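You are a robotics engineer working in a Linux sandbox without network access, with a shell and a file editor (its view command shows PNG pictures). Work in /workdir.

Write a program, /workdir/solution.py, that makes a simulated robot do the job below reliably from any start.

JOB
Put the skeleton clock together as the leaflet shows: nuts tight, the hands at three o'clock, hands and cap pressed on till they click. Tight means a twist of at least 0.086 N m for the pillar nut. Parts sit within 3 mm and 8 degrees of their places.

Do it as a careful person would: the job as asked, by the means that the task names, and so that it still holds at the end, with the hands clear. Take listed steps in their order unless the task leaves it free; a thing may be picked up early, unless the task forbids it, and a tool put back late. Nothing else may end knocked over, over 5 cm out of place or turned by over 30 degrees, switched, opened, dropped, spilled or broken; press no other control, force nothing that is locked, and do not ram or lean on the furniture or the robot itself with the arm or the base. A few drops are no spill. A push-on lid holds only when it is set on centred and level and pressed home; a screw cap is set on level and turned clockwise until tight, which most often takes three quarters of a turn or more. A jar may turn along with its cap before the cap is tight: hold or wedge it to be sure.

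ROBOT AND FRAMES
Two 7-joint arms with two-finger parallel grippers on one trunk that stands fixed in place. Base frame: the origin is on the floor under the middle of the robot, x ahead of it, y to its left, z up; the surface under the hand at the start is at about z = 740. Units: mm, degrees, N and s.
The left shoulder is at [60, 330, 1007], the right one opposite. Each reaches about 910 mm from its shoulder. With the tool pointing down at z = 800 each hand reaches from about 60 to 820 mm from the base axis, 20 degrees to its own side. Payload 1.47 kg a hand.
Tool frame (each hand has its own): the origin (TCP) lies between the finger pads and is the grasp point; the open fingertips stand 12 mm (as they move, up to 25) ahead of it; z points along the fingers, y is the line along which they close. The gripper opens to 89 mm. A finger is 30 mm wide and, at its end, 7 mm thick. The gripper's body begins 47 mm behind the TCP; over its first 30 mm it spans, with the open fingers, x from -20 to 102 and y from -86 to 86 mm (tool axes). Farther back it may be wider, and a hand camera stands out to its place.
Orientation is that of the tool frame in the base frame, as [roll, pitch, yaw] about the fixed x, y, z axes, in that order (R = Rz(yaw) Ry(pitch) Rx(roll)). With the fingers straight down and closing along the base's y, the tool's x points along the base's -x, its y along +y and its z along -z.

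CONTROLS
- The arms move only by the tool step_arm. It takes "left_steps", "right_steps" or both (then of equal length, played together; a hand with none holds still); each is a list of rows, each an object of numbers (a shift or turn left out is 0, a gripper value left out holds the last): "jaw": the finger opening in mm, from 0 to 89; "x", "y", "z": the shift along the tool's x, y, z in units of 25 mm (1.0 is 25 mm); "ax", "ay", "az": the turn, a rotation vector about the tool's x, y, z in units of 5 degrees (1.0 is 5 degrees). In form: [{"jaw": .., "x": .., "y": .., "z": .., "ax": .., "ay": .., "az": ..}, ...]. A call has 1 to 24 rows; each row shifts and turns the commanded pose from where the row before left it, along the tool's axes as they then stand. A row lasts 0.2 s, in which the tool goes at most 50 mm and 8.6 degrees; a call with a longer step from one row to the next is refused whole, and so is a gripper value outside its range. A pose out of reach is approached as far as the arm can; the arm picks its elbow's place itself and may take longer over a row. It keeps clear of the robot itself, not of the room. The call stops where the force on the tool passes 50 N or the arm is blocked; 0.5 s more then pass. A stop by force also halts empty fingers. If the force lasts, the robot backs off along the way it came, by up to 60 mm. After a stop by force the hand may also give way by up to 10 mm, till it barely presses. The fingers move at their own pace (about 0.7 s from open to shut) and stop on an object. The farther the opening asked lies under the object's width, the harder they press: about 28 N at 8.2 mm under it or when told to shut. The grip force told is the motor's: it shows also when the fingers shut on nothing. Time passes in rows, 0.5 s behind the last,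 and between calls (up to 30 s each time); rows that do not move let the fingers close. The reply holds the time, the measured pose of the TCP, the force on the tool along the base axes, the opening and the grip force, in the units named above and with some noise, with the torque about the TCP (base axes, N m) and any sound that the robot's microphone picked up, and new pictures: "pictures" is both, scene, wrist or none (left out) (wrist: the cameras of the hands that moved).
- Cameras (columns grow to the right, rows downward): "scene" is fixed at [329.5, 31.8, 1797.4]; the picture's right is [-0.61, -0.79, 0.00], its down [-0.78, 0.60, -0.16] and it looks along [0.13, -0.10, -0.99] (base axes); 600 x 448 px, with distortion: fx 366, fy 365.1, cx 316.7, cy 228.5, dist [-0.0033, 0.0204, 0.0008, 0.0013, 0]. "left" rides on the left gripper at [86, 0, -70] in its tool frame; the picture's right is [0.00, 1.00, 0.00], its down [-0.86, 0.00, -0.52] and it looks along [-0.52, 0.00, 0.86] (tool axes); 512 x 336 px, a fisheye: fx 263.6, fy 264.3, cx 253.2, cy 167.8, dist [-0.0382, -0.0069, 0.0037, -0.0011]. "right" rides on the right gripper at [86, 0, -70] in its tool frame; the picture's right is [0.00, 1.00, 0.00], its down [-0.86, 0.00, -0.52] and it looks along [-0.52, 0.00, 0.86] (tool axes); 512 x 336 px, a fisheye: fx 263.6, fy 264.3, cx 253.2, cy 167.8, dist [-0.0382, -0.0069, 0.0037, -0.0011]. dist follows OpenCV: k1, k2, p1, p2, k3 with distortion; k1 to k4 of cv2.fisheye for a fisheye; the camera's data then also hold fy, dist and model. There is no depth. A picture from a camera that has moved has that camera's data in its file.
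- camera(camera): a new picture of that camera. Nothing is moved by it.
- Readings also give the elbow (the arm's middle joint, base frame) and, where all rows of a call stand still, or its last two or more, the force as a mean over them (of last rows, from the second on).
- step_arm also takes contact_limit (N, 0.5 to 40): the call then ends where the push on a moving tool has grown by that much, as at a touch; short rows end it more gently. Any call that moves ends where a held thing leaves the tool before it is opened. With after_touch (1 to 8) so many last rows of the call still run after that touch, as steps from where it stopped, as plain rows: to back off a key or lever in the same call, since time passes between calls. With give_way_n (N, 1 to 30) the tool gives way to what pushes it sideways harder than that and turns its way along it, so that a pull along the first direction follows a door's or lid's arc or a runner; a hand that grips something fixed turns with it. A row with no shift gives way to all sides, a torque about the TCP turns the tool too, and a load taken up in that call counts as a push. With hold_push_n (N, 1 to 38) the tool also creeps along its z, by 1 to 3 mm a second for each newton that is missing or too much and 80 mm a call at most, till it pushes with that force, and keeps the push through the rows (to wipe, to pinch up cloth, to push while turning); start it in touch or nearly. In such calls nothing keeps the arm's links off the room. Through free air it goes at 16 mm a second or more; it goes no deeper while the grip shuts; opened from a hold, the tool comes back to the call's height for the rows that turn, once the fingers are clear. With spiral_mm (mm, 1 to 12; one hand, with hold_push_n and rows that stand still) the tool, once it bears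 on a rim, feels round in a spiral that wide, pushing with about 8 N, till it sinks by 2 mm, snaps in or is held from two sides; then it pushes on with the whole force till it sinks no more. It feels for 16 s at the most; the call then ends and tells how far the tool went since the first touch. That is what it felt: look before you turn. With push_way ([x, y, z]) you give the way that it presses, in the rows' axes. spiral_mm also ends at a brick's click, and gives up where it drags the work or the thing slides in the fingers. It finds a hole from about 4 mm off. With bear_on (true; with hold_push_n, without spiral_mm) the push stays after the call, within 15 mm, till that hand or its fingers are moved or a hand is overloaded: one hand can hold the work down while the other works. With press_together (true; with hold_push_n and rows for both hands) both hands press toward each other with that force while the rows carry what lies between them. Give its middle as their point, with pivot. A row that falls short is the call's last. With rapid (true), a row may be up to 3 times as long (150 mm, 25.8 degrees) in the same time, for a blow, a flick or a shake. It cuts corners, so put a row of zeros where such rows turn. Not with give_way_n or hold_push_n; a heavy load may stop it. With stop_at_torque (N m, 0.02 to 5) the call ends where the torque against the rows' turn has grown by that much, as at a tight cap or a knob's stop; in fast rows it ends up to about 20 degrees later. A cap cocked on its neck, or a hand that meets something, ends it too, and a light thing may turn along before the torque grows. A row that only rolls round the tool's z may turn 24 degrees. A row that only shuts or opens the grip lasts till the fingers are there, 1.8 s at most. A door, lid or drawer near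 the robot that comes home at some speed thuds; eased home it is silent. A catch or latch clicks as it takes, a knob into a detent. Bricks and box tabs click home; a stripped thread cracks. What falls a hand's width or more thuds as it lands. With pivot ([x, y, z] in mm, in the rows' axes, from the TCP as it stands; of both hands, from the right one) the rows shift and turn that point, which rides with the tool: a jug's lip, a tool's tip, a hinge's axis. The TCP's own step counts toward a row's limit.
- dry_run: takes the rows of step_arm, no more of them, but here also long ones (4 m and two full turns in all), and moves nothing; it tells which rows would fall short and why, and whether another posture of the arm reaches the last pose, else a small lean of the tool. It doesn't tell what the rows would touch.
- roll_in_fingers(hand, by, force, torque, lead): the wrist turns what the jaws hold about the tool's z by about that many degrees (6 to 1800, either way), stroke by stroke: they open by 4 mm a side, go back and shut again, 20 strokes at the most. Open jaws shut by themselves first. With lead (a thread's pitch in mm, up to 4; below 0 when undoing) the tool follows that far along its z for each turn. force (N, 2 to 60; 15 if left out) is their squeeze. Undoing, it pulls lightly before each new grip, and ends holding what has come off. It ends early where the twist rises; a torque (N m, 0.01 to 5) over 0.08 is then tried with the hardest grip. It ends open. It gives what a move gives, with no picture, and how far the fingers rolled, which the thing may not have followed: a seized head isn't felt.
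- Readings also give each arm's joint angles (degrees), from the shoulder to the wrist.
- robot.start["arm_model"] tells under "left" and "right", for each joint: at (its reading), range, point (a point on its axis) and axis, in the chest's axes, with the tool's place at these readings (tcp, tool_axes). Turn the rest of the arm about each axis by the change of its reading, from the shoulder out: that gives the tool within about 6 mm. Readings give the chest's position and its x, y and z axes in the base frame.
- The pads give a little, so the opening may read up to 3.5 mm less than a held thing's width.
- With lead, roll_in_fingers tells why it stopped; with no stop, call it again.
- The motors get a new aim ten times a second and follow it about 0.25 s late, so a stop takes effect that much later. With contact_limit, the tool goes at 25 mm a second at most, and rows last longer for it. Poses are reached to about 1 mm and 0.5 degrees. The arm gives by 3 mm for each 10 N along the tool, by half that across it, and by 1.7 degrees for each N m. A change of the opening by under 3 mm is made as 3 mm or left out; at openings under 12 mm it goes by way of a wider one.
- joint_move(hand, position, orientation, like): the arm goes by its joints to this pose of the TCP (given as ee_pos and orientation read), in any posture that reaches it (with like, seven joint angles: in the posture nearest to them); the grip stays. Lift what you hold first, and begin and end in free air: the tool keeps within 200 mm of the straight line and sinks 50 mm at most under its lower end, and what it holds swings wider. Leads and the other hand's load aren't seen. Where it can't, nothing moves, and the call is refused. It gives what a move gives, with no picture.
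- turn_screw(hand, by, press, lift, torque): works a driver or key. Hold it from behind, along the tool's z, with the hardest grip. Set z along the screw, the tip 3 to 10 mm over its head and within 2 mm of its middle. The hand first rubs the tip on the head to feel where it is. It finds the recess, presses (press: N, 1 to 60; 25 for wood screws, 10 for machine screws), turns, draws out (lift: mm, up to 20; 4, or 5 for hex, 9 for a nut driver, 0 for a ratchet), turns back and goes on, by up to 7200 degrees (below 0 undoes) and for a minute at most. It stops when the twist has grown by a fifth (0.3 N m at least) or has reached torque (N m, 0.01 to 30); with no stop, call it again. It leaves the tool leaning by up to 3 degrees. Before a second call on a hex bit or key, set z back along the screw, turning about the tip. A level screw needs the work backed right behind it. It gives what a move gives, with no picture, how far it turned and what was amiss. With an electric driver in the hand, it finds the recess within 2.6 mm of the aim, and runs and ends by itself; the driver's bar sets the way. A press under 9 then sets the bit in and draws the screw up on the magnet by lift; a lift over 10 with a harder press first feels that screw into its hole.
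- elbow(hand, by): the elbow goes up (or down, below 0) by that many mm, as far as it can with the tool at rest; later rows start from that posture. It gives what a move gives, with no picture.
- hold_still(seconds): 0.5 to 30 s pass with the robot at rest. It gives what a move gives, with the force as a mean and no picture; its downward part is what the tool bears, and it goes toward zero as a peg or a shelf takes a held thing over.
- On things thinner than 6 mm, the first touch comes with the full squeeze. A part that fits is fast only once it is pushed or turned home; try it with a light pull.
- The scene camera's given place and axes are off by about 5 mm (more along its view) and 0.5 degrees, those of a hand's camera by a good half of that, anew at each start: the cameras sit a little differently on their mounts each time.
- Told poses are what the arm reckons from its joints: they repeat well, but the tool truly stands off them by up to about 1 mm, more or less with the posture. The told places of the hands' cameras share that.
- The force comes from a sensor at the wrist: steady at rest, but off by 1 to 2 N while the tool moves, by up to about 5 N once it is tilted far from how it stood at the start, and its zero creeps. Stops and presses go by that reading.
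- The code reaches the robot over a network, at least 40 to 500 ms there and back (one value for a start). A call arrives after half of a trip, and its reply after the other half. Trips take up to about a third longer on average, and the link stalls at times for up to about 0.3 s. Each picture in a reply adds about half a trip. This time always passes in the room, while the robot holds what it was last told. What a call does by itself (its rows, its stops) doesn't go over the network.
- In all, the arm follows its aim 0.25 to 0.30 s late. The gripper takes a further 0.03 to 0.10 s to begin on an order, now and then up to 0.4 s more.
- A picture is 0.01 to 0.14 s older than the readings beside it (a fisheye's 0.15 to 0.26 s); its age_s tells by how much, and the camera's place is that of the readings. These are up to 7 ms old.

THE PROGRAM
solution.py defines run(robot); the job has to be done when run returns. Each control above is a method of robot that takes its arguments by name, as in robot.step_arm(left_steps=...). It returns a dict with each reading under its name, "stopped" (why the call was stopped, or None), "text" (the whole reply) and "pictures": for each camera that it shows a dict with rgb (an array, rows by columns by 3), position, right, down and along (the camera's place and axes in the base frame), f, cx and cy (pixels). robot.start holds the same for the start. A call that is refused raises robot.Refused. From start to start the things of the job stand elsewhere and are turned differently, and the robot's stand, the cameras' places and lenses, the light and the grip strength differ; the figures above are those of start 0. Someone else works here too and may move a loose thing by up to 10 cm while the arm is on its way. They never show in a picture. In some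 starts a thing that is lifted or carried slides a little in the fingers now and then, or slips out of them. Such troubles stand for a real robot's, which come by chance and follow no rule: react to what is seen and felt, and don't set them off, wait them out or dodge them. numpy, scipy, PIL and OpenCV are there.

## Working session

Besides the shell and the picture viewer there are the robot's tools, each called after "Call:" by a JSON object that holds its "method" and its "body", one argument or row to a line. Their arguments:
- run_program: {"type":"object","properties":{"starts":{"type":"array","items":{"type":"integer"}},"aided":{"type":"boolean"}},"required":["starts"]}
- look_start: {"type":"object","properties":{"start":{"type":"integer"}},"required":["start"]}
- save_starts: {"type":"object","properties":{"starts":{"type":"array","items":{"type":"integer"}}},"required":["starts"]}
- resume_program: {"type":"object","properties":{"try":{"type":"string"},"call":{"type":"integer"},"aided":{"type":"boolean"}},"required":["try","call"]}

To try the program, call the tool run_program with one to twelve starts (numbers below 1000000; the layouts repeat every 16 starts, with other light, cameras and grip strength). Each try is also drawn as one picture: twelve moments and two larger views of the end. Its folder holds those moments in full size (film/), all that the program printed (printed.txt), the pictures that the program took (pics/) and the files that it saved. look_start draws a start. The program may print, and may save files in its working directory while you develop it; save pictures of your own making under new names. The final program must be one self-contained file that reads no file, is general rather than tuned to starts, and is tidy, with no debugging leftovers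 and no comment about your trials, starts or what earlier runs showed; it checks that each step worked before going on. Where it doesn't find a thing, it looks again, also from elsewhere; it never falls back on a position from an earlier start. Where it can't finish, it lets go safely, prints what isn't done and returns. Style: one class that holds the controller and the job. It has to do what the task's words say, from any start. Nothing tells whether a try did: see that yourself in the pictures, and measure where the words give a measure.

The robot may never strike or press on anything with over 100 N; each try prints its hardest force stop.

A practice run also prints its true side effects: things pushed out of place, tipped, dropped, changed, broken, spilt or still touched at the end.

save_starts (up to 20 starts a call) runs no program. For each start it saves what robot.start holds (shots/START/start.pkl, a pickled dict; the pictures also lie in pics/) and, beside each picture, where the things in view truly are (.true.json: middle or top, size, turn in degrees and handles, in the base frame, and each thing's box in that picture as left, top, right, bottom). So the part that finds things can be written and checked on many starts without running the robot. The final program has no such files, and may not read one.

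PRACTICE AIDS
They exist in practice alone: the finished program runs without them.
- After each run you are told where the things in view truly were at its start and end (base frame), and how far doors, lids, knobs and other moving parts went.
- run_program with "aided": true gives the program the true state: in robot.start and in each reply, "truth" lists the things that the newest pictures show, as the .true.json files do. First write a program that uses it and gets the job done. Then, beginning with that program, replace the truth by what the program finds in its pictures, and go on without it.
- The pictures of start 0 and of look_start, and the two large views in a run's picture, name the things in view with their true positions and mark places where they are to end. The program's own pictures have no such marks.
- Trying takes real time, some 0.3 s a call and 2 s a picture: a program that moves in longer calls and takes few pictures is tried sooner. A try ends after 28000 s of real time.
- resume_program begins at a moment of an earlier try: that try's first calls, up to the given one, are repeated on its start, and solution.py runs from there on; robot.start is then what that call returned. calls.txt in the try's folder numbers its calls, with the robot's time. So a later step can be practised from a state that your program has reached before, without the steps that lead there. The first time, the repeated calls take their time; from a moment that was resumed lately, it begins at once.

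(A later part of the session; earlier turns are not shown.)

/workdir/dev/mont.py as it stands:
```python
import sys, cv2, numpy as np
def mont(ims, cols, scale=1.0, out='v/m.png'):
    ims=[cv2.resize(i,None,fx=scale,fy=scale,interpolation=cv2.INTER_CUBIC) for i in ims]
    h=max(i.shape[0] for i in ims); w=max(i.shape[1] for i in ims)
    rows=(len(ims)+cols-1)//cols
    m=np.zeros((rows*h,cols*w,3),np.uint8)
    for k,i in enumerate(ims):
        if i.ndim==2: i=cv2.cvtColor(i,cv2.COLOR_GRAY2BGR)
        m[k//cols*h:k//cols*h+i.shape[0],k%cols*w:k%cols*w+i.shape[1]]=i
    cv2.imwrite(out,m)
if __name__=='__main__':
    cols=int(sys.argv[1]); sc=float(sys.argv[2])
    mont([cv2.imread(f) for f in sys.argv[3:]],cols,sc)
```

Call:
{"method": "run_program", "body": {
  "starts": [100,101,102,103,104,105,106,107,108,109,110,111]
}}

```text
start 100: the program ran to its end; ended at 1966 s after 795 calls; force stops 0; side effects: none; picture: runs/025_start100/film.png
truly, at the start (base frame, mm): clock back middle [570.0, 50.0, 797.0], turned -90.0 degrees; spring barrel middle [742.0, 64.0, 764.0], turned -16.0 degrees; great wheel middle [411.0, -249.0, 759.0], turned 167.0 degrees; copper wheel middle [784.0, -229.0, 759.0], turned -99.0 degrees; escape wheel middle [403.0, 117.0, 759.0], turned 145.0 degrees; blued anchor middle [366.0, -118.0, 759.0], turned 11.0 degrees; front plate middle [677.0, 257.0, 760.0], turned -90.0 degrees; small wheel middle [619.0, -220.0, 755.0], turned -170.0 degrees; hour wheel middle [582.0, -291.0, 752.0], turned -57.0 degrees; enamel dial middle [516.0, 256.0, 756.0], turned -90.0 degrees; pillar nut middle [541.0, -122.0, 753.0], turned 176.0 degrees; pillar nut middle [548.0, -155.0, 753.0], turned 90.0 degrees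; pillar nut middle [560.0, -225.0, 753.0], turned -2.0 degrees; hour hand middle [352.0, -19.0, 744.0], turned -175.0 degrees; minute hand middle [734.0, 71.0, 744.0], turned 4.0 degrees; centre cap middle [397.0, -179.0, 747.0], turned 139.0 degrees
truly, at the end (base frame, mm): clock back middle [570.0, 50.0, 797.0], turned -90.0 degrees; spring barrel middle [535.0, 50.0, 779.0], turned -49.0 degrees; great wheel middle [570.0, 50.0, 778.0], turned -161.0 degrees; copper wheel middle [582.0, 20.0, 778.0], turned -7.0 degrees; escape wheel middle [608.0, 34.0, 778.0], turned 103.0 degrees; blued anchor middle [610.0, 59.0, 778.0], turned -91.0 degrees; front plate middle [588.0, 50.0, 808.0], turned -90.0 degrees; small wheel middle [559.0, 74.0, 811.0], turned -78.0 degrees; hour wheel middle [570.0, 50.0, 816.0], turned -27.0 degrees; enamel dial middle [570.0, 51.0, 824.0], turned -90.0 degrees; pillar nut middle [636.0, 50.0, 809.0], turned -152.0 degrees; pillar nut middle [543.0, -6.0, 809.0], turned 20.0 degrees; pillar nut middle [542.0, 106.0, 809.0], turned 102.0 degrees; hour hand middle [570.0, 30.0, 834.0], turned -90.0 degrees; minute hand middle [604.0, 51.0, 843.0], turned -90.0 degrees; centre cap middle [570.0, 50.0, 854.0], turned 155.0 degrees
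The clock is put together.

start 101: the program ran to its end; ended at 2635 s after 999 calls; force stops 0; side effects: none; picture: runs/025_start101/film.png
truly, at the start (base frame, mm): clock back middle [690.0, 50.0, 797.0], turned -90.0 degrees; spring barrel middle [840.0, 129.0, 760.0], turned 123.0 degrees; great wheel middle [839.0, -79.0, 767.0], turned -72.0 degrees; copper wheel middle [478.0, -119.0, 759.0], turned 7.0 degrees; escape wheel middle [526.0, -38.0, 759.0], turned 144.0 degrees; blued anchor middle [477.0, -232.0, 759.0], turned 168.0 degrees; front plate middle [775.0, 286.0, 760.0], turned -81.0 degrees; small wheel middle [775.0, -323.0, 747.0], turned 165.0 degrees; hour wheel middle [847.0, -291.0, 752.0], turned -172.0 degrees; enamel dial middle [616.0, 260.0, 756.0], turned -81.0 degrees; pillar nut middle [702.0, -58.0, 750.0], turned 3.0 degrees; pillar nut middle [651.0, -160.0, 753.0], turned -91.0 degrees; pillar nut middle [662.0, -299.0, 746.0], turned 114.0 degrees; hour hand middle [635.0, -83.0, 752.0], turned -21.0 degrees; minute hand middle [840.0, 19.0, 744.0], turned 15.0 degrees; centre cap middle [700.0, -310.0, 747.0], turned 144.0 degrees
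truly, at the end (base frame, mm): clock back middle [653.0, 63.0, 797.0], turned -90.0 degrees; spring barrel middle [617.0, 63.0, 779.0], turned 117.0 degrees; great wheel middle [653.0, 63.0, 778.0], turned -63.0 degrees; copper wheel middle [665.0, 33.0, 778.0], turned -6.0 degrees; escape wheel middle [690.0, 46.0, 778.0], turned -155.0 degrees; blued anchor middle [692.0, 72.0, 778.0], turned -90.0 degrees; front plate middle [671.0, 63.0, 808.0], turned -89.0 degrees; small wheel middle [641.0, 87.0, 811.0], turned -90.0 degrees; hour wheel middle [653.0, 63.0, 816.0], turned -160.0 degrees; enamel dial middle [653.0, 63.0, 824.0], turned -89.0 degrees; pillar nut middle [625.0, 119.0, 809.0], turned -169.0 degrees; pillar nut middle [625.0, 7.0, 809.0], turned 167.0 degrees; hour hand middle [653.0, 43.0, 834.0], turned -90.0 degrees; minute hand middle [687.0, 64.0, 843.0], turned -89.0 degrees; centre cap middle [653.0, 63.0, 854.0], turned -176.0 degrees
Setback: the blued anchor slipped out of the fingers
Setback: the fingers did not get hold of the pillar nut
Setback: the nut is upside down
Setback: the pillar nut is caught
The clock is put together.

start 102: the program ran to its end; ended at 2276 s after 929 calls; force stops 0; side effects: none; picture: runs/025_start102/film.png
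truly, at the start (base frame, mm): clock back middle [667.0, 146.0, 797.0], turned 91.0 degrees; spring barrel middle [768.0, -263.0, 760.0], turned 136.0 degrees; great wheel middle [834.0, 210.0, 759.0], turned -134.0 degrees; copper wheel middle [517.0, -143.0, 759.0], turned -17.0 degrees; escape wheel middle [693.0, -130.0, 767.0], turned -84.0 degrees; blued anchor middle [564.0, -120.0, 747.0], turned -170.0 degrees; front plate middle [772.0, 446.0, 755.0], turned -16.0 degrees; small wheel middle [866.0, 74.0, 747.0], turned 99.0 degrees; hour wheel middle [471.0, 50.0, 752.0], turned -57.0 degrees; enamel dial middle [586.0, 390.0, 756.0], turned -99.0 degrees; pillar nut middle [704.0, 21.0, 753.0], turned -1.0 degrees; pillar nut middle [674.0, -76.0, 753.0], turned -33.0 degrees; pillar nut middle [676.0, -198.0, 746.0], turned -26.0 degrees; hour hand middle [575.0, -47.0, 746.0], turned -86.0 degrees; minute hand middle [804.0, 104.0, 744.0], turned -3.0 degrees; centre cap middle [446.0, -58.0, 747.0], turned -49.0 degrees
truly, at the end (base frame, mm): clock back middle [667.0, 146.0, 797.0], turned 92.0 degrees; spring barrel middle [703.0, 147.0, 779.0], turned -116.0 degrees; great wheel middle [667.0, 146.0, 778.0], turned -132.0 degrees; copper wheel middle [654.0, 177.0, 778.0], turned -31.0 degrees; escape wheel middle [630.0, 162.0, 778.0], turned -47.0 degrees; blued anchor middle [628.0, 136.0, 778.0], turned 91.0 degrees; front plate middle [650.0, 146.0, 808.0], turned 91.0 degrees; small wheel middle [680.0, 122.0, 811.0], turned 47.0 degrees; hour wheel middle [667.0, 146.0, 816.0], turned -89.0 degrees; enamel dial middle [666.0, 146.0, 824.0], turned 92.0 degrees; pillar nut middle [601.0, 144.0, 809.0], turned -25.0 degrees; pillar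 nut middle [693.0, 203.0, 809.0], turned 101.0 degrees; hour hand middle [666.0, 167.0, 834.0], turned 93.0 degrees; minute hand middle [633.0, 145.0, 843.0], turned 92.0 degrees; centre cap middle [667.0, 146.0, 854.0], turned -18.0 degrees; dial rest middle [653.0, 379.0, 746.0], turned -99.0 degrees
Setback: the hour hand has moved
Setback: the fingers did not get hold of the minute hand
The clock is put together.

start 103: the program ran to its end; ended at 1778 s after 745 calls; force stops 0; side effects: none; picture: runs/025_start103/film.png
truly, at the start (base frame, mm): clock back middle [590.0, 50.0, 797.0], turned -90.0 degrees; spring barrel middle [892.0, -231.0, 760.0], turned 178.0 degrees; great wheel middle [383.0, -68.0, 759.0], turned 107.0 degrees; copper wheel middle [597.0, -300.0, 759.0], turned -150.0 degrees; escape wheel middle [762.0, -25.0, 759.0], turned -99.0 degrees; blued anchor middle [389.0, -180.0, 759.0], turned -62.0 degrees; front plate middle [734.0, 258.0, 760.0], turned -90.0 degrees; small wheel middle [444.0, 164.0, 747.0], turned 104.0 degrees; hour wheel middle [618.0, -221.0, 760.0], turned 52.0 degrees; enamel dial middle [572.0, 258.0, 756.0], turned -90.0 degrees; pillar nut middle [583.0, -69.0, 751.0], turned -135.0 degrees; pillar nut middle [582.0, -138.0, 753.0], turned 118.0 degrees; pillar nut middle [548.0, -210.0, 753.0], turned 90.0 degrees; hour hand middle [387.0, 35.0, 744.0], turned 47.0 degrees; minute hand middle [738.0, 40.0, 744.0], turned 5.0 degrees; centre cap middle [384.0, -225.0, 747.0], turned -80.0 degrees
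truly, at the end (base frame, mm): clock back middle [590.0, 49.0, 797.0], turned -89.0 degrees; spring barrel middle [554.0, 49.0, 779.0], turned -164.0 degrees; great wheel middle [590.0, 50.0, 778.0], turned 114.0 degrees; copper wheel middle [602.0, 19.0, 778.0], turned -45.0 degrees; escape wheel middle [628.0, 33.0, 778.0], turned -113.0 degrees; blued anchor middle [629.0, 58.0, 778.0], turned -91.0 degrees; front plate middle [609.0, 50.0, 808.0], turned -89.0 degrees; small wheel middle [579.0, 73.0, 811.0], turned 74.0 degrees; hour wheel middle [590.0, 49.0, 816.0], turned 68.0 degrees; enamel dial middle [591.0, 49.0, 824.0], turned -89.0 degrees; hour hand middle [591.0, 29.0, 834.0], turned -89.0 degrees; minute hand middle [624.0, 50.0, 843.0], turned -89.0 degrees; centre cap middle [590.0, 49.0, 854.0], turned -65.0 degrees; dial rest middle [640.0, 258.0, 746.0], turned -90.0 degrees; peg block middle [618.0, -155.0, 750.0], turned -90.0 degrees
The clock is put together.

start 104: the program ran to its end; ended at 2005 s after 905 calls; force stops 0; side effects: none; picture: runs/025_start104/film.png
truly, at the start (base frame, mm): clock back middle [564.0, -51.0, 797.0], turned -91.0 degrees; spring barrel middle [662.0, -391.0, 760.0], turned 70.0 degrees; great wheel middle [418.0, -133.0, 759.0], turned -131.0 degrees; copper wheel middle [689.0, -71.0, 756.0], turned 137.0 degrees; escape wheel middle [699.0, 67.0, 759.0], turned 125.0 degrees; blued anchor middle [408.0, -229.0, 759.0], turned 114.0 degrees; front plate middle [693.0, 182.0, 760.0], turned -89.0 degrees; small wheel middle [347.0, -182.0, 747.0], turned 36.0 degrees; hour wheel middle [816.0, -350.0, 752.0], turned 120.0 degrees; enamel dial middle [532.0, 180.0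, 756.0], turned -89.0 degrees; pillar nut middle [626.0, -195.0, 753.0], turned 40.0 degrees; pillar nut middle [551.0, -238.0, 753.0], turned 5.0 degrees; pillar nut middle [589.0, -365.0, 746.0], turned -156.0 degrees; hour hand middle [503.0, -221.0, 752.0], turned -90.0 degrees; minute hand middle [715.0, -89.0, 744.0], turned 6.0 degrees; centre cap middle [423.0, -278.0, 747.0], turned 38.0 degrees
truly, at the end (base frame, mm): clock back middle [565.0, -53.0, 797.0], turned -91.0 degrees; spring barrel middle [529.0, -52.0, 779.0], turned 122.0 degrees; great wheel middle [565.0, -53.0, 778.0], turned -110.0 degrees; copper wheel middle [576.0, -84.0, 778.0], turned 116.0 degrees; escape wheel middle [602.0, -71.0, 778.0], turned 158.0 degrees; blued anchor middle [603.0, -44.0, 778.0], turned -93.0 degrees; front plate middle [583.0, -53.0, 808.0], turned -91.0 degrees; small wheel middle [554.0, -28.0, 811.0], turned 121.0 degrees; hour wheel middle [564.0, -53.0, 816.0], turned -169.0 degrees; enamel dial middle [565.0, -53.0, 824.0], turned -92.0 degrees; pillar nut middle [538.0, 4.0, 809.0], turned 119.0 degrees; pillar nut middle [631.0, -54.0, 809.0], turned -20.0 degrees; pillar nut middle [535.0, -108.0, 809.0], turned -109.0 degrees; hour hand middle [564.0, -73.0, 834.0], turned -92.0 degrees; minute hand middle [598.0, -53.0, 843.0], turned -91.0 degrees; centre cap middle [565.0, -53.0, 854.0], turned 66.0 degrees
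Setback: the spring barrel has shifted in the fingers
Setback: the blued anchor slipped out of the fingers
Setback: the small wheel has moved
Setback: the hour wheel slipped out of the fingers
Setback: the enamel dial does not go down
The clock is put together.

start 105: the program ran to its end; ended at 1959 s after 858 calls; force stops 0; side effects: none; picture: runs/025_start105/film.png
truly, at the start (base frame, mm): clock back middle [541.0, -50.0, 797.0], turned 88.0 degrees; spring barrel middle [717.0, -69.0, 760.0], turned -14.0 degrees; great wheel middle [797.0, -193.0, 767.0], turned 75.0 degrees; copper wheel middle [779.0, -395.0, 759.0], turned 74.0 degrees; escape wheel middle [475.0, -322.0, 759.0], turned 179.0 degrees; blued anchor middle [799.0, -138.0, 748.0], turned 1.0 degrees; front plate middle [700.0, 193.0, 760.0], turned -94.0 degrees; small wheel middle [682.0, 66.0, 747.0], turned -33.0 degrees; hour wheel middle [706.0, -368.0, 752.0], turned -98.0 degrees; enamel dial middle [539.0, 204.0, 756.0], turned -94.0 degrees; pillar nut middle [622.0, -177.0, 753.0], turned 140.0 degrees; pillar nut middle [610.0, -228.0, 753.0], turned -126.0 degrees; pillar nut middle [593.0, -325.0, 753.0], turned -29.0 degrees; hour hand middle [454.0, -225.0, 744.0], turned -109.0 degrees; minute hand middle [798.0, -72.0, 744.0], turned -12.0 degrees; centre cap middle [526.0, -377.0, 747.0], turned -28.0 degrees
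truly, at the end (base frame, mm): clock back middle [541.0, -51.0, 797.0], turned 88.0 degrees; spring barrel middle [577.0, -53.0, 779.0], turned -19.0 degrees; great wheel middle [540.0, -51.0, 778.0], turned 97.0 degrees; copper wheel middle [530.0, -20.0, 778.0], turned -168.0 degrees; escape wheel middle [504.0, -33.0, 778.0], turned -167.0 degrees; blued anchor middle [501.0, -59.0, 778.0], turned 89.0 degrees; front plate middle [523.0, -50.0, 808.0], turned 88.0 degrees; small wheel middle [552.0, -76.0, 811.0], turned -66.0 degrees; hour wheel middle [540.0, -52.0, 816.0], turned -69.0 degrees; enamel dial middle [541.0, -51.0, 824.0], turned 88.0 degrees; pillar nut middle [567.0, -108.0, 809.0], turned -145.0 degrees; pillar nut middle [571.0, 4.0, 809.0], turned -97.0 degrees; pillar nut middle [475.0, -49.0, 809.0], turned 23.0 degrees; hour hand middle [541.0, -31.0, 834.0], turned 89.0 degrees; minute hand middle [507.0, -50.0, 843.0], turned 88.0 degrees; centre cap middle [541.0, -51.0, 854.0], turned 0.0 degrees
Setback: the blued anchor slipped out of the fingers
Setback: the blued anchor slipped out of the fingers
Setback: the fingers did not get hold of the blued anchor
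Setback: the minute hand slipped out of the fingers
The clock is put together.

start 106: the program ran to its end; ended at 2248 s after 1007 calls; force stops 0; side effects: none; picture: runs/025_start106/film.png
truly, at the start (base frame, mm): clock back middle [622.0, 158.0, 797.0], turned -87.0 degrees; spring barrel middle [713.0, -224.0, 760.0], turned 87.0 degrees; great wheel middle [767.0, 156.0, 759.0], turned 80.0 degrees; copper wheel middle [543.0, -29.0, 767.0], turned -106.0 degrees; escape wheel middle [750.0, -159.0, 759.0], turned 95.0 degrees; blued anchor middle [812.0, -196.0, 759.0], turned -78.0 degrees; front plate middle [720.0, 419.0, 760.0], turned -80.0 degrees; small wheel middle [539.0, -89.0, 755.0], turned -63.0 degrees; hour wheel middle [693.0, -64.0, 760.0], turned 97.0 degrees; enamel dial middle [561.0, 392.0, 756.0], turned -80.0 degrees; pillar nut middle [610.0, 38.0, 750.0], turned 1.0 degrees; pillar nut middle [606.0, -25.0, 753.0], turned -7.0 degrees; pillar nut middle [490.0, -116.0, 746.0], turned 168.0 degrees; hour hand middle [471.0, 43.0, 744.0], turned -15.0 degrees; minute hand middle [787.0, 133.0, 744.0], turned -3.0 degrees; centre cap middle [565.0, -151.0, 747.0], turned -5.0 degrees
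truly, at the end (base frame, mm): clock back middle [622.0, 159.0, 797.0], turned -87.0 degrees; spring barrel middle [586.0, 156.0, 779.0], turned 139.0 degrees; great wheel middle [621.0, 158.0, 778.0], turned 95.0 degrees; copper wheel middle [636.0, 129.0, 778.0], turned -121.0 degrees; escape wheel middle [660.0, 144.0, 778.0], turned -131.0 degrees; blued anchor middle [660.0, 169.0, 778.0], turned -87.0 degrees; front plate middle [640.0, 160.0, 808.0], turned -86.0 degrees; small wheel middle [608.0, 182.0, 811.0], turned -74.0 degrees; hour wheel middle [622.0, 158.0, 816.0], turned 52.0 degrees; enamel dial middle [622.0, 158.0, 824.0], turned -87.0 degrees; pillar nut middle [590.0, 213.0, 809.0], turned 177.0 degrees; pillar nut middle [597.0, 101.0, 809.0], turned -88.0 degrees; hour hand middle [622.0, 138.0, 834.0], turned -88.0 degrees; minute hand middle [655.0, 161.0, 843.0], turned -85.0 degrees; centre cap middle [622.0, 159.0, 854.0], turned -22.0 degrees; dial rest middle [627.0, 402.0, 746.0], turned -80.0 degrees
Setback: the escape wheel has moved
Setback: the blued anchor slipped out of the fingers
Setback: the enamel dial slipped out of the fingers
The clock is put together.

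start 107: the program ran to its end; ended at 2525 s after 940 calls; force stops 0; side effects: none; picture: runs/025_start107/film.png
truly, at the start (base frame, mm): clock back middle [590.0, 100.0, 797.0], turned -90.0 degrees; spring barrel middle [661.0, -253.0, 760.0], turned 11.0 degrees; great wheel middle [397.0, -26.0, 759.0], turned 138.0 degrees; copper wheel middle [716.0, -75.0, 767.0], turned 164.0 degrees; escape wheel middle [788.0, -149.0, 759.0], turned 1.0 degrees; blued anchor middle [752.0, 7.0, 759.0], turned 139.0 degrees; front plate middle [727.0, 307.0, 760.0], turned -91.0 degrees; small wheel middle [814.0, -215.0, 747.0], turned 47.0 degrees; hour wheel middle [649.0, -109.0, 760.0], turned -22.0 degrees; enamel dial middle [565.0, 311.0, 756.0], turned -91.0 degrees; pillar nut middle [548.0, -50.0, 753.0], turned 90.0 degrees; pillar nut middle [548.0, -105.0, 753.0], turned 90.0 degrees; pillar nut middle [460.0, -219.0, 746.0], turned -61.0 degrees; hour hand middle [495.0, -46.0, 752.0], turned -56.0 degrees; minute hand middle [742.0, 86.0, 744.0], turned 50.0 degrees; centre cap middle [388.0, -110.0, 747.0], turned 146.0 degrees
truly, at the end (base frame, mm): clock back middle [589.0, 100.0, 797.0], turned -90.0 degrees; spring barrel middle [554.0, 100.0, 779.0], turned 27.0 degrees; great wheel middle [589.0, 101.0, 778.0], turned 21.0 degrees; copper wheel middle [602.0, 70.0, 778.0], turned -88.0 degrees; escape wheel middle [627.0, 83.0, 778.0], turned -107.0 degrees; blued anchor middle [628.0, 109.0, 778.0], turned -89.0 degrees; front plate middle [608.0, 101.0, 808.0], turned -90.0 degrees; small wheel middle [578.0, 125.0, 811.0], turned 138.0 degrees; hour wheel middle [589.0, 100.0, 816.0], turned -6.0 degrees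; enamel dial middle [590.0, 100.0, 824.0], turned -90.0 degrees; pillar nut middle [561.0, 156.0, 809.0], turned 47.0 degrees; pillar nut middle [562.0, 44.0, 809.0], turned 9.0 degrees; hour hand middle [590.0, 79.0, 834.0], turned -89.0 degrees; minute hand middle [623.0, 101.0, 843.0], turned -89.0 degrees; centre cap middle [589.0, 100.0, 854.0], turned 177.0 degrees; dial rest middle [632.0, 308.0, 746.0], turned -91.0 degrees
Setback: the great wheel slipped out of the fingers
Setback: the great wheel slipped out of the fingers
Setback: the copper wheel has shifted in the fingers
Setback: the escape wheel slipped out of the fingers
The clock is put together.

start 108: the program ran to its end; ended at 1814 s after 736 calls; force stops 0; side effects: none; picture: runs/025_start108/film.png
truly, at the start (base frame, mm): clock back middle [585.0, 39.0, 797.0], turned -90.0 degrees; spring barrel middle [529.0, -206.0, 767.0], turned 14.0 degrees; great wheel middle [866.0, -209.0, 759.0], turned -34.0 degrees; copper wheel middle [716.0, -263.0, 756.0], turned -178.0 degrees; escape wheel middle [548.0, -328.0, 759.0], turned 102.0 degrees; blued anchor middle [629.0, -364.0, 759.0], turned -92.0 degrees; front plate middle [632.0, 307.0, 760.0], turned -88.0 degrees; small wheel middle [393.0, -145.0, 747.0], turned -147.0 degrees; hour wheel middle [690.0, -314.0, 752.0], turned 161.0 degrees; enamel dial middle [471.0, 302.0, 756.0], turned -88.0 degrees; pillar nut middle [632.0, -102.0, 753.0], turned 106.0 degrees; pillar nut middle [582.0, -124.0, 753.0], turned -12.0 degrees; pillar nut middle [598.0, -225.0, 753.0], turned -41.0 degrees; hour hand middle [476.0, -94.0, 752.0], turned 140.0 degrees; minute hand middle [741.0, 6.0, 744.0], turned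 149.0 degrees; centre cap middle [406.0, -202.0, 747.0], turned -178.0 degrees
truly, at the end (base frame, mm): clock back middle [584.0, 39.0, 797.0], turned -90.0 degrees; spring barrel middle [549.0, 39.0, 779.0], turned 33.0 degrees; great wheel middle [585.0, 39.0, 778.0], turned 12.0 degrees; copper wheel middle [596.0, 8.0, 778.0], turned 17.0 degrees; escape wheel middle [622.0, 22.0, 778.0], turned 117.0 degrees; front plate middle [602.0, 40.0, 808.0], turned -89.0 degrees; small wheel middle [573.0, 64.0, 811.0], turned -66.0 degrees; hour wheel middle [584.0, 39.0, 816.0], turned -175.0 degrees; enamel dial middle [584.0, 39.0, 824.0], turned -90.0 degrees; pillar nut middle [557.0, -17.0, 809.0], turned 13.0 degrees; hour hand middle [585.0, 18.0, 834.0], turned -90.0 degrees; minute hand middle [618.0, 39.0, 843.0], turned -91.0 degrees; centre cap middle [584.0, 39.0, 854.0], turned -163.0 degrees; dial rest middle [539.0, 304.0, 746.0], turned -88.0 degrees; peg block middle [617.0, -158.0, 750.0], turned -90.0 degrees
Setback: the pillar nut has moved
The clock is put together.

start 109: the program ran to its end; ended at 1748 s after 716 calls; force stops 0; side effects: none; picture: runs/025_start109/film.png
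truly, at the start (base frame, mm): clock back middle [596.0, 10.0, 797.0], turned -87.0 degrees; spring barrel middle [309.0, -222.0, 760.0], turned 9.0 degrees; great wheel middle [785.0, -260.0, 759.0], turned 104.0 degrees; copper wheel middle [783.0, -338.0, 759.0], turned -58.0 degrees; escape wheel middle [730.0, -117.0, 759.0], turned -100.0 degrees; blued anchor middle [342.0, -112.0, 759.0], turned 85.0 degrees; front plate middle [680.0, 259.0, 760.0], turned -78.0 degrees; small wheel middle [418.0, -230.0, 747.0], turned -177.0 degrees; hour wheel middle [373.0, -30.0, 752.0], turned -34.0 degrees; enamel dial middle [522.0, 226.0, 756.0], turned -78.0 degrees; pillar nut middle [589.0, -183.0, 753.0], turned -117.0 degrees; pillar nut middle [548.0, -205.0, 753.0], turned 90.0 degrees; pillar nut middle [599.0, -374.0, 746.0], turned 119.0 degrees; hour hand middle [508.0, -200.0, 752.0], turned -104.0 degrees; minute hand middle [741.0, -42.0, 744.0], turned -3.0 degrees; centre cap middle [634.0, -305.0, 747.0], turned -158.0 degrees
truly, at the end (base frame, mm): clock back middle [596.0, 10.0, 797.0], turned -87.0 degrees; spring barrel middle [560.0, 8.0, 779.0], turned 20.0 degrees; great wheel middle [596.0, 10.0, 778.0], turned 90.0 degrees; copper wheel middle [609.0, -20.0, 778.0], turned -99.0 degrees; escape wheel middle [633.0, -5.0, 778.0], turned -95.0 degrees; front plate middle [613.0, 11.0, 808.0], turned -87.0 degrees; small wheel middle [583.0, 33.0, 811.0], turned -84.0 degrees; hour wheel middle [595.0, 10.0, 816.0], turned -48.0 degrees; enamel dial middle [596.0, 10.0, 824.0], turned -87.0 degrees; pillar nut middle [571.0, -48.0, 809.0], turned -86.0 degrees; pillar nut middle [662.0, 13.0, 809.0], turned 79.0 degrees; pillar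 nut middle [565.0, 64.0, 809.0], turned -141.0 degrees; hour hand middle [597.0, -11.0, 834.0], turned -87.0 degrees; minute hand middle [629.0, 12.0, 843.0], turned -86.0 degrees; centre cap middle [596.0, 10.0, 854.0], turned -129.0 degrees; dial rest middle [588.0, 240.0, 746.0], turned -78.0 degrees
The clock is put together.

start 110: the program ran to its end; ended at 2258 s after 842 calls; force stops 0; side effects: none; picture: runs/025_start110/film.png
truly, at the start (base frame, mm): clock back middle [598.0, 58.0, 797.0], turned -93.0 degrees; spring barrel middle [636.0, -319.0, 760.0], turned -82.0 degrees; great wheel middle [815.0, -209.0, 759.0], turned -30.0 degrees; copper wheel middle [753.0, -35.0, 759.0], turned 73.0 degrees; escape wheel middle [392.0, 73.0, 759.0], turned 90.0 degrees; blued anchor middle [566.0, -310.0, 759.0], turned -81.0 degrees; front plate middle [708.0, 274.0, 760.0], turned -89.0 degrees; small wheel middle [606.0, -167.0, 755.0], turned 71.0 degrees; hour wheel middle [695.0, -200.0, 760.0], turned 77.0 degrees; enamel dial middle [547.0, 273.0, 756.0], turned -89.0 degrees; pillar nut middle [548.0, -100.0, 753.0], turned 90.0 degrees; pillar nut middle [548.0, -155.0, 753.0], turned 90.0 degrees; pillar nut middle [436.0, -296.0, 746.0], turned -41.0 degrees; hour hand middle [423.0, -84.0, 744.0], turned 148.0 degrees; minute hand middle [757.0, 93.0, 744.0], turned -15.0 degrees; centre cap middle [348.0, -93.0, 747.0], turned -163.0 degrees
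truly, at the end (base frame, mm): clock back middle [598.0, 59.0, 797.0], turned -93.0 degrees; spring barrel middle [562.0, 61.0, 779.0], turned -52.0 degrees; great wheel middle [598.0, 59.0, 778.0], turned 2.0 degrees; copper wheel middle [608.0, 27.0, 778.0], turned 161.0 degrees; escape wheel middle [634.0, 40.0, 778.0], turned 57.0 degrees; front plate middle [616.0, 58.0, 808.0], turned -93.0 degrees; small wheel middle [588.0, 84.0, 811.0], turned 117.0 degrees; hour wheel middle [597.0, 59.0, 816.0], turned 90.0 degrees; enamel dial middle [597.0, 59.0, 824.0], turned -93.0 degrees; pillar nut middle [573.0, 116.0, 809.0], turned 51.0 degrees; pillar nut middle [567.0, 4.0, 809.0], turned 25.0 degrees; hour hand middle [594.0, 38.0, 834.0], turned -99.0 degrees; minute hand middle [631.0, 58.0, 843.0], turned -91.0 degrees; centre cap middle [598.0, 59.0, 854.0], turned -136.0 degrees; dial rest middle [615.0, 273.0, 746.0], turned -89.0 degrees; peg block middle [618.0, -155.0, 750.0], turned -90.0 degrees
The clock is put together.

start 111: the program ran to its end; ended at 2159 s after 907 calls; force stops 0; side effects: none; picture: runs/025_start111/film.png
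truly, at the start (base frame, mm): clock back middle [602.0, 103.0, 797.0], turned -90.0 degrees; spring barrel middle [617.0, -44.0, 767.0], turned -91.0 degrees; great wheel middle [720.0, -262.0, 759.0], turned 124.0 degrees; copper wheel middle [327.0, 6.0, 759.0], turned -162.0 degrees; escape wheel middle [763.0, -116.0, 755.0], turned -71.0 degrees; blued anchor middle [749.0, 68.0, 759.0], turned -47.0 degrees; front plate middle [771.0, 424.0, 753.0], turned -92.0 degrees; small wheel middle [447.0, 200.0, 747.0], turned 130.0 degrees; hour wheel middle [408.0, 125.0, 752.0], turned -170.0 degrees; enamel dial middle [558.0, 376.0, 756.0], turned -102.0 degrees; pillar nut middle [548.0, -50.0, 753.0], turned 90.0 degrees; pillar nut middle [610.0, -118.0, 753.0], turned -45.0 degrees; pillar nut middle [531.0, -222.0, 746.0], turned -67.0 degrees; hour hand middle [530.0, -100.0, 752.0], turned -87.0 degrees; minute hand middle [777.0, -44.0, 744.0], turned 171.0 degrees; centre cap middle [415.0, -118.0, 747.0], turned -67.0 degrees
truly, at the end (base frame, mm): clock back middle [602.0, 103.0, 797.0], turned -90.0 degrees; spring barrel middle [566.0, 103.0, 779.0], turned -86.0 degrees; great wheel middle [602.0, 103.0, 778.0], turned 159.0 degrees; copper wheel middle [613.0, 72.0, 778.0], turned -66.0 degrees; escape wheel middle [639.0, 85.0, 778.0], turned 48.0 degrees; blued anchor middle [641.0, 112.0, 778.0], turned -91.0 degrees; front plate middle [620.0, 103.0, 808.0], turned -90.0 degrees; small wheel middle [591.0, 127.0, 811.0], turned 94.0 degrees; hour wheel middle [602.0, 103.0, 816.0], turned 159.0 degrees; enamel dial middle [602.0, 103.0, 824.0], turned -90.0 degrees; pillar nut middle [573.0, 47.0, 809.0], turned 2.0 degrees; pillar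 nut middle [574.0, 159.0, 809.0], turned -39.0 degrees; hour hand middle [601.0, 82.0, 834.0], turned -91.0 degrees; minute hand middle [636.0, 102.0, 843.0], turned -92.0 degrees; centre cap middle [602.0, 103.0, 854.0], turned -52.0 degrees; dial rest middle [624.0, 361.0, 746.0], turned -103.0 degrees
Setback: the copper wheel slipped out of the fingers
Setback: the copper wheel slipped out of the fingers
Setback: the minute hand slipped out of the fingers
The clock is put together.
```

```bash
cd /workdir && cmp solution.py /tmp/final_025.py && ls runs/025_start110 runs/025_start110/film && ls runs/025_start110/pics | wc -l && ls runs/025_start110/pics | tail -8 && cat runs/025_start110/printed.txt && tail -60 runs/025_start110/calls.txt | cut -c1-220
```

```text
runs/025_start110:
calls.txt
film
film.png
pics
printed.txt
solution.py

runs/025_start110/film:
00_0s.png
01_52s.png
02_110s.png
03_184s.png
04_294s.png
05_455s.png
06_716s.png
07_933s.png
08_1226s.png
09_1476s.png
10_1882s.png
11_2258s.png
436
875_left.json
875_left.png
882_left.json
882_left.png
889_left.json
889_left.png
904_left.json
904_left.png
The clock is put together.
783 2147.9 s step_arm
784 2149.3 s step_arm
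785 2150.6 s step_arm
786 2151.8 s step_arm
787 2153.2 s step_arm
788 2154.5 s step_arm
789 2156.3 s step_arm
790 2158.3 s step_arm
791 2159.5 s step_arm
792 2161.2 s step_arm
793 2162.3 s step_arm
794 2164.0 s step_arm
795 2167.5 s step_arm
796 2168.7 s step_arm
797 2169.8 s step_arm
798 2171.8 s step_arm
799 2173.0 s step_arm
800 2174.1 s step_arm
801 2179.4 s step_arm
802 2180.5 s step_arm
803 2183.8 s step_arm
804 2185.0 s step_arm
805 2188.3 s step_arm
806 2189.5 s step_arm
807 2192.6 s step_arm
808 2195.7 s joint_move
809 2199.6 s step_arm
810 2200.7 s step_arm
811 2202.6 s step_arm
812 2206.9 s step_arm
813 2208.2 s step_arm
814 2210.0 s step_arm
815 2211.7 s step_arm
816 2214.9 s step_arm
817 2216.1 s step_arm
818 2217.8 s step_arm
819 2218.9 s step_arm
820 2221.7 s step_arm
821 2223.2 s step_arm
822 2225.0 s step_arm
823 2226.8 s step_arm
824 2227.9 s step_arm
825 2230.0 s step_arm
826 2231.6 s step_arm
827 2234.3 s step_arm
828 2236.0 s step_arm
829 2237.4 s step_arm
830 2238.7 s step_arm
831 2240.1 s step_arm
832 2241.4 s step_arm
833 2242.8 s step_arm
834 2244.1 s step_arm
835 2245.5 s step_arm
836 2246.9 s step_arm
837 2248.2 s step_arm
838 2249.8 s step_arm
839 2250.9 s step_arm
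840 2252.6 s step_arm
841 2256.2 s step_arm
842 2257.4 s joint_move
```

View /workdir/runs/025_start110/film.png

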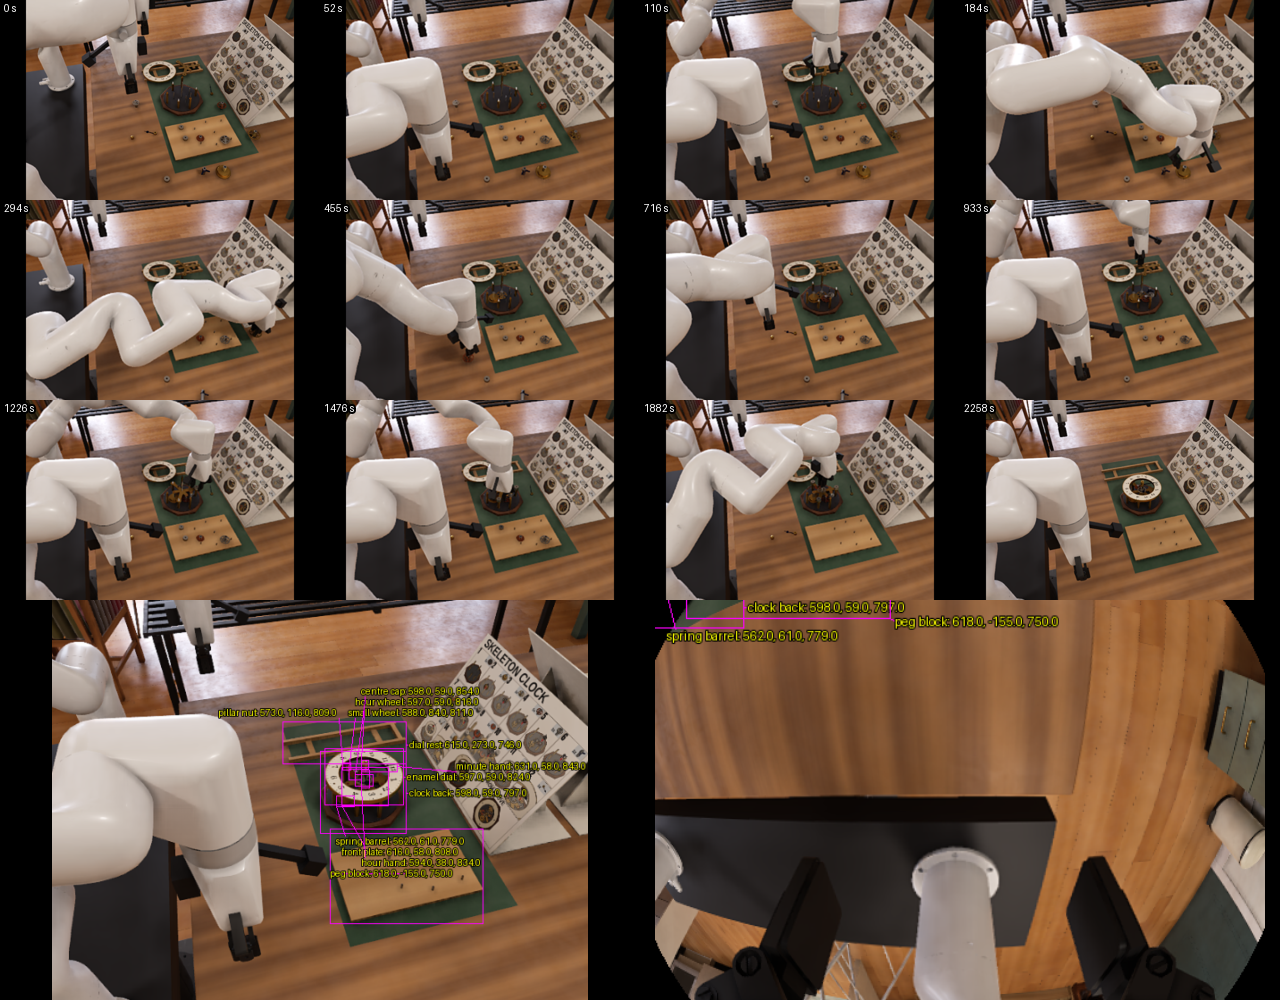

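```bash
cd /workdir && cat dev/lib.py && ls runs/025_start110/pics | grep png | tail -40 | tr '\n' ' ' && cat runs/025_start110/pics/904_left.json
```

```text
import glob,pickle,sys,time,json
sys.path.insert(0,'/workdir/dev')
for f in sorted(glob.glob('/workdir/src/[a-g]_*.py')): exec(compile(open(f).read(),f,'exec'))
from mont import mont
np.set_printoptions(precision=2,suppress=True,linewidth=170)
def oldviews(path,tag=None,hand=None):
    out=[]
    for p in pickle.load(open(path,'rb')):
        if p['hand']=='scene' or (tag and p['tag']!=tag) or (hand and p['hand']!=hand): continue
        v=view_from(p,frame(p['tcp'],p['R']),p['jaw'],np.eye(4)); v.p=p; v.hand=p['hand']; out.append(v)
    return out
def overlay(v,items,sc=3,pad=8,others=(),crop=True):
    im=cv2.resize(v.p['rgb'][...,::-1],None,fx=sc,fy=sc,interpolation=cv2.INTER_CUBIC);U=[]
    for shape,pose in items:
        P,u,n,L=expected_edges(v,shape,pose,others)
        if not len(u): continue
        off,w=nearest_edges(v,u,n,1);U.append(u)
        for a,ww in zip((u+.5)*sc-.5,w): cv2.circle(im,tuple(a.round().astype(int)),1 if sc>2 else 0,(0,255,0) if ww>.3 else (0,0,255),-1)
    if crop and U:
        u=np.vstack(U);lo=np.maximum((u.min(0)-pad)*sc,0).astype(int);hi=((u.max(0)+pad)*sc).astype(int);im=im[lo[1]:hi[1],lo[0]:hi[0]]
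    return im[::-1,::-1].copy()
def fitto(im,w,h):
    s=min(w/im.shape[1],h/im.shape[0]);return cv2.resize(im,None,fx=s,fy=s,interpolation=cv2.INTER_AREA if s<1 else cv2.INTER_CUBIC)
def true_pose(t):
    sh=CLOCK if t['name']=='clock back' else SHAPES[t['name']]
    R=turn(Z,t['yaw']);p=np.array(t['centre'])-R[:3,:3]@sh.middle
    if not t['tilt']: p[2]=t['foot_top_z'][0]
    return frame(p,R[:3,:3])
STARTS=[0,1,4,5,6,7,8,9,10,12,13,15]
def load(s):
    A=oldviews(f'/workdir/runs/010_start{s}/shots.pkl');T={}
    for h in SIDE:
        V=[v for v in A if v.hand==h and v.p['tag']=='clock'];t=[t for v in V for t in v.p['truth'] if t['name']=='clock back'][0]
        pose,m=calibrate([Record(shape=CLOCK,pose=true_pose(t))],V,np.eye(4),(6,4,3,2,2,1.4,1.4,1,1))
        W=[v for v in A if v.hand==h and v.p['tag'] in('clock','survey') and np.linalg.norm(v.told[:3,3]-pose[0][:3,3])<360];pose,m=calibrate([Record(shape=CLOCK,pose=true_pose(t))],W,m,(2,1.4,1,1))
        for v in A:
            if v.hand==h: v.pose=v.told@m
    for v in A:
        v.tag=v.p['tag']
        for t in v.p['truth']: T[(t['name'],)+tuple(np.round(np.array(t['centre'])/1))]=t
    L=[]
    for t in T.values():
        if not any(u['name']==t['name'] and np.linalg.norm(np.subtract(u['centre'],t['centre']))<5 for u in L): L.append(t)
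    return A,L
def cached(s):
    import os
    f=f'/tmp/c{s}.pkl'
    if not os.path.exists(f):
        A,L=load(s)
        for v in A: v.image=None
        pickle.dump((A,L),open(f,'wb'))
    A,L=pickle.load(open(f,'rb'))
    for v in A: v.image=contrast_of(v.p['rgb'])
    return A,L
def crop(v,c,half,n=150):
    c=np.array(c,float);d=unit(c-v.pose[:3,3]);u=unit(np.cross(d,X));w=np.cross(d,u);a=np.linspace(-half,half,n)
    return cv2.remap(v.p['rgb'][...,::-1],project(v,c+a[None,:,None]*u+a[:,None,None]*w).astype(np.float32),None,cv2.INTER_CUBIC)
def shots(run):
    out=[];f=open(f'/workdir/runs/{run}/shots.pkl','rb')
    while True:
        try: p=pickle.load(f)
        except EOFError: return out
        out.append(p)
def V(p):
    p=dict(p);p['rgb']=cv2.imdecode(p['png'],1)
    v=view_from(p,frame(p['tcp'],p['R']),p['jaw'],p['mount']);v.p=p;v.hand=p['hand'];v.call=p['call'];return v
def views_at(run,a,b): return [V(p) for p in shots(run) if a<=p['call']<=b]
def world(run,call):
    f=open(f'/workdir/runs/{run}/states.pkl','rb');best=None
    while True:
        try: c,d=pickle.load(f)
        except EOFError: break
        if c<=call: best=d
    w=Record(**best);S={**SHAPES,'peg board':PEG_BOARD,'rack':RACK,'leaflet':LEAFLET,'clock':CLOCK}
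    w.things=[w.clock,*w.fixtures.values(),*w.parts]
    for p in w.things+w.barred: p.shape=S[p.name]
    for st in STEPS[:len(STEPS)-len(w.steps_left)]: w.clock.shape=joined(w.clock.shape,SHAPES[st.name],st.seat[:3,3])
    return w
def ps(T): return f"{T[:3,3].round(1)} y{heading(T[:,0] if tilt_of(T)<9 else T[:,2]):.1f} t{tilt_of(T):.1f}"
712_right.png 723_right.png 726_right.png 732_left.png 734_left.png 736_left.png 738_left.png 745_left.png 752_left.png 756_left.png 759_left.png 761_left.png 763_left.png 765_left.png 768_left.png 775_left.png 792_left.png 794_left.png 798_left.png 801_left.png 803_left.png 805_left.png 808_left.png 810_left.png 823_left.png 825_left.png 827_left.png 829_left.png 836_left.png 855_left.png 857_left.png 861_left.png 864_left.png 866_left.png 868_left.png 870_left.png 875_left.png 882_left.png 889_left.png 904_left.png {"position": [668.5, 12.1, 989.1], "right": [-0.5403, -0.8415, 0.0003], "down": [-0.7202, 0.4626, 0.5171], "along": [-0.4352, 0.2792, -0.856], "f": 263.6, "cx": 253.2, "cy": 167.8, "fy": 264.3, "dist": [-0.0382, -0.0069, 0.0037, -0.0011], "model": "fisheye", "age_s": 0.217}
```

```bash
cd /workdir && cat dev/mont.py && export OMP_NUM_THREADS=1 && python - <<'EOF'
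import cv2,numpy as np
d='runs/025_start110/pics/'
L=['768','775','792','794','836','855','857','904']
ims=[]
for n in L:
    im=cv2.imread(d+n+'_left.png')[60:300,126:386]
    im=cv2.resize(im,None,fx=1.6,fy=1.6,interpolation=cv2.INTER_CUBIC);cv2.putText(im,n,(5,20),0,.7,(0,255,255),2);ims.append(im)
cv2.imwrite('v/h110.png',np.vstack([np.hstack(ims[:4]),np.hstack(ims[4:])]))
EOF
```

```text
import sys, cv2, numpy as np
def mont(ims, cols, scale=1.0, out='v/m.png'):
    ims=[cv2.resize(i,None,fx=scale,fy=scale,interpolation=cv2.INTER_CUBIC) for i in ims]
    h=max(i.shape[0] for i in ims); w=max(i.shape[1] for i in ims)
    rows=(len(ims)+cols-1)//cols
    m=np.zeros((rows*h,cols*w,3),np.uint8)
    for k,i in enumerate(ims):
        if i.ndim==2: i=cv2.cvtColor(i,cv2.COLOR_GRAY2BGR)
        m[k//cols*h:k//cols*h+i.shape[0],k%cols*w:k%cols*w+i.shape[1]]=i
    cv2.imwrite(out,m)
if __name__=='__main__':
    cols=int(sys.argv[1]); sc=float(sys.argv[2])
    mont([cv2.imread(f) for f in sys.argv[3:]],cols,sc)
```

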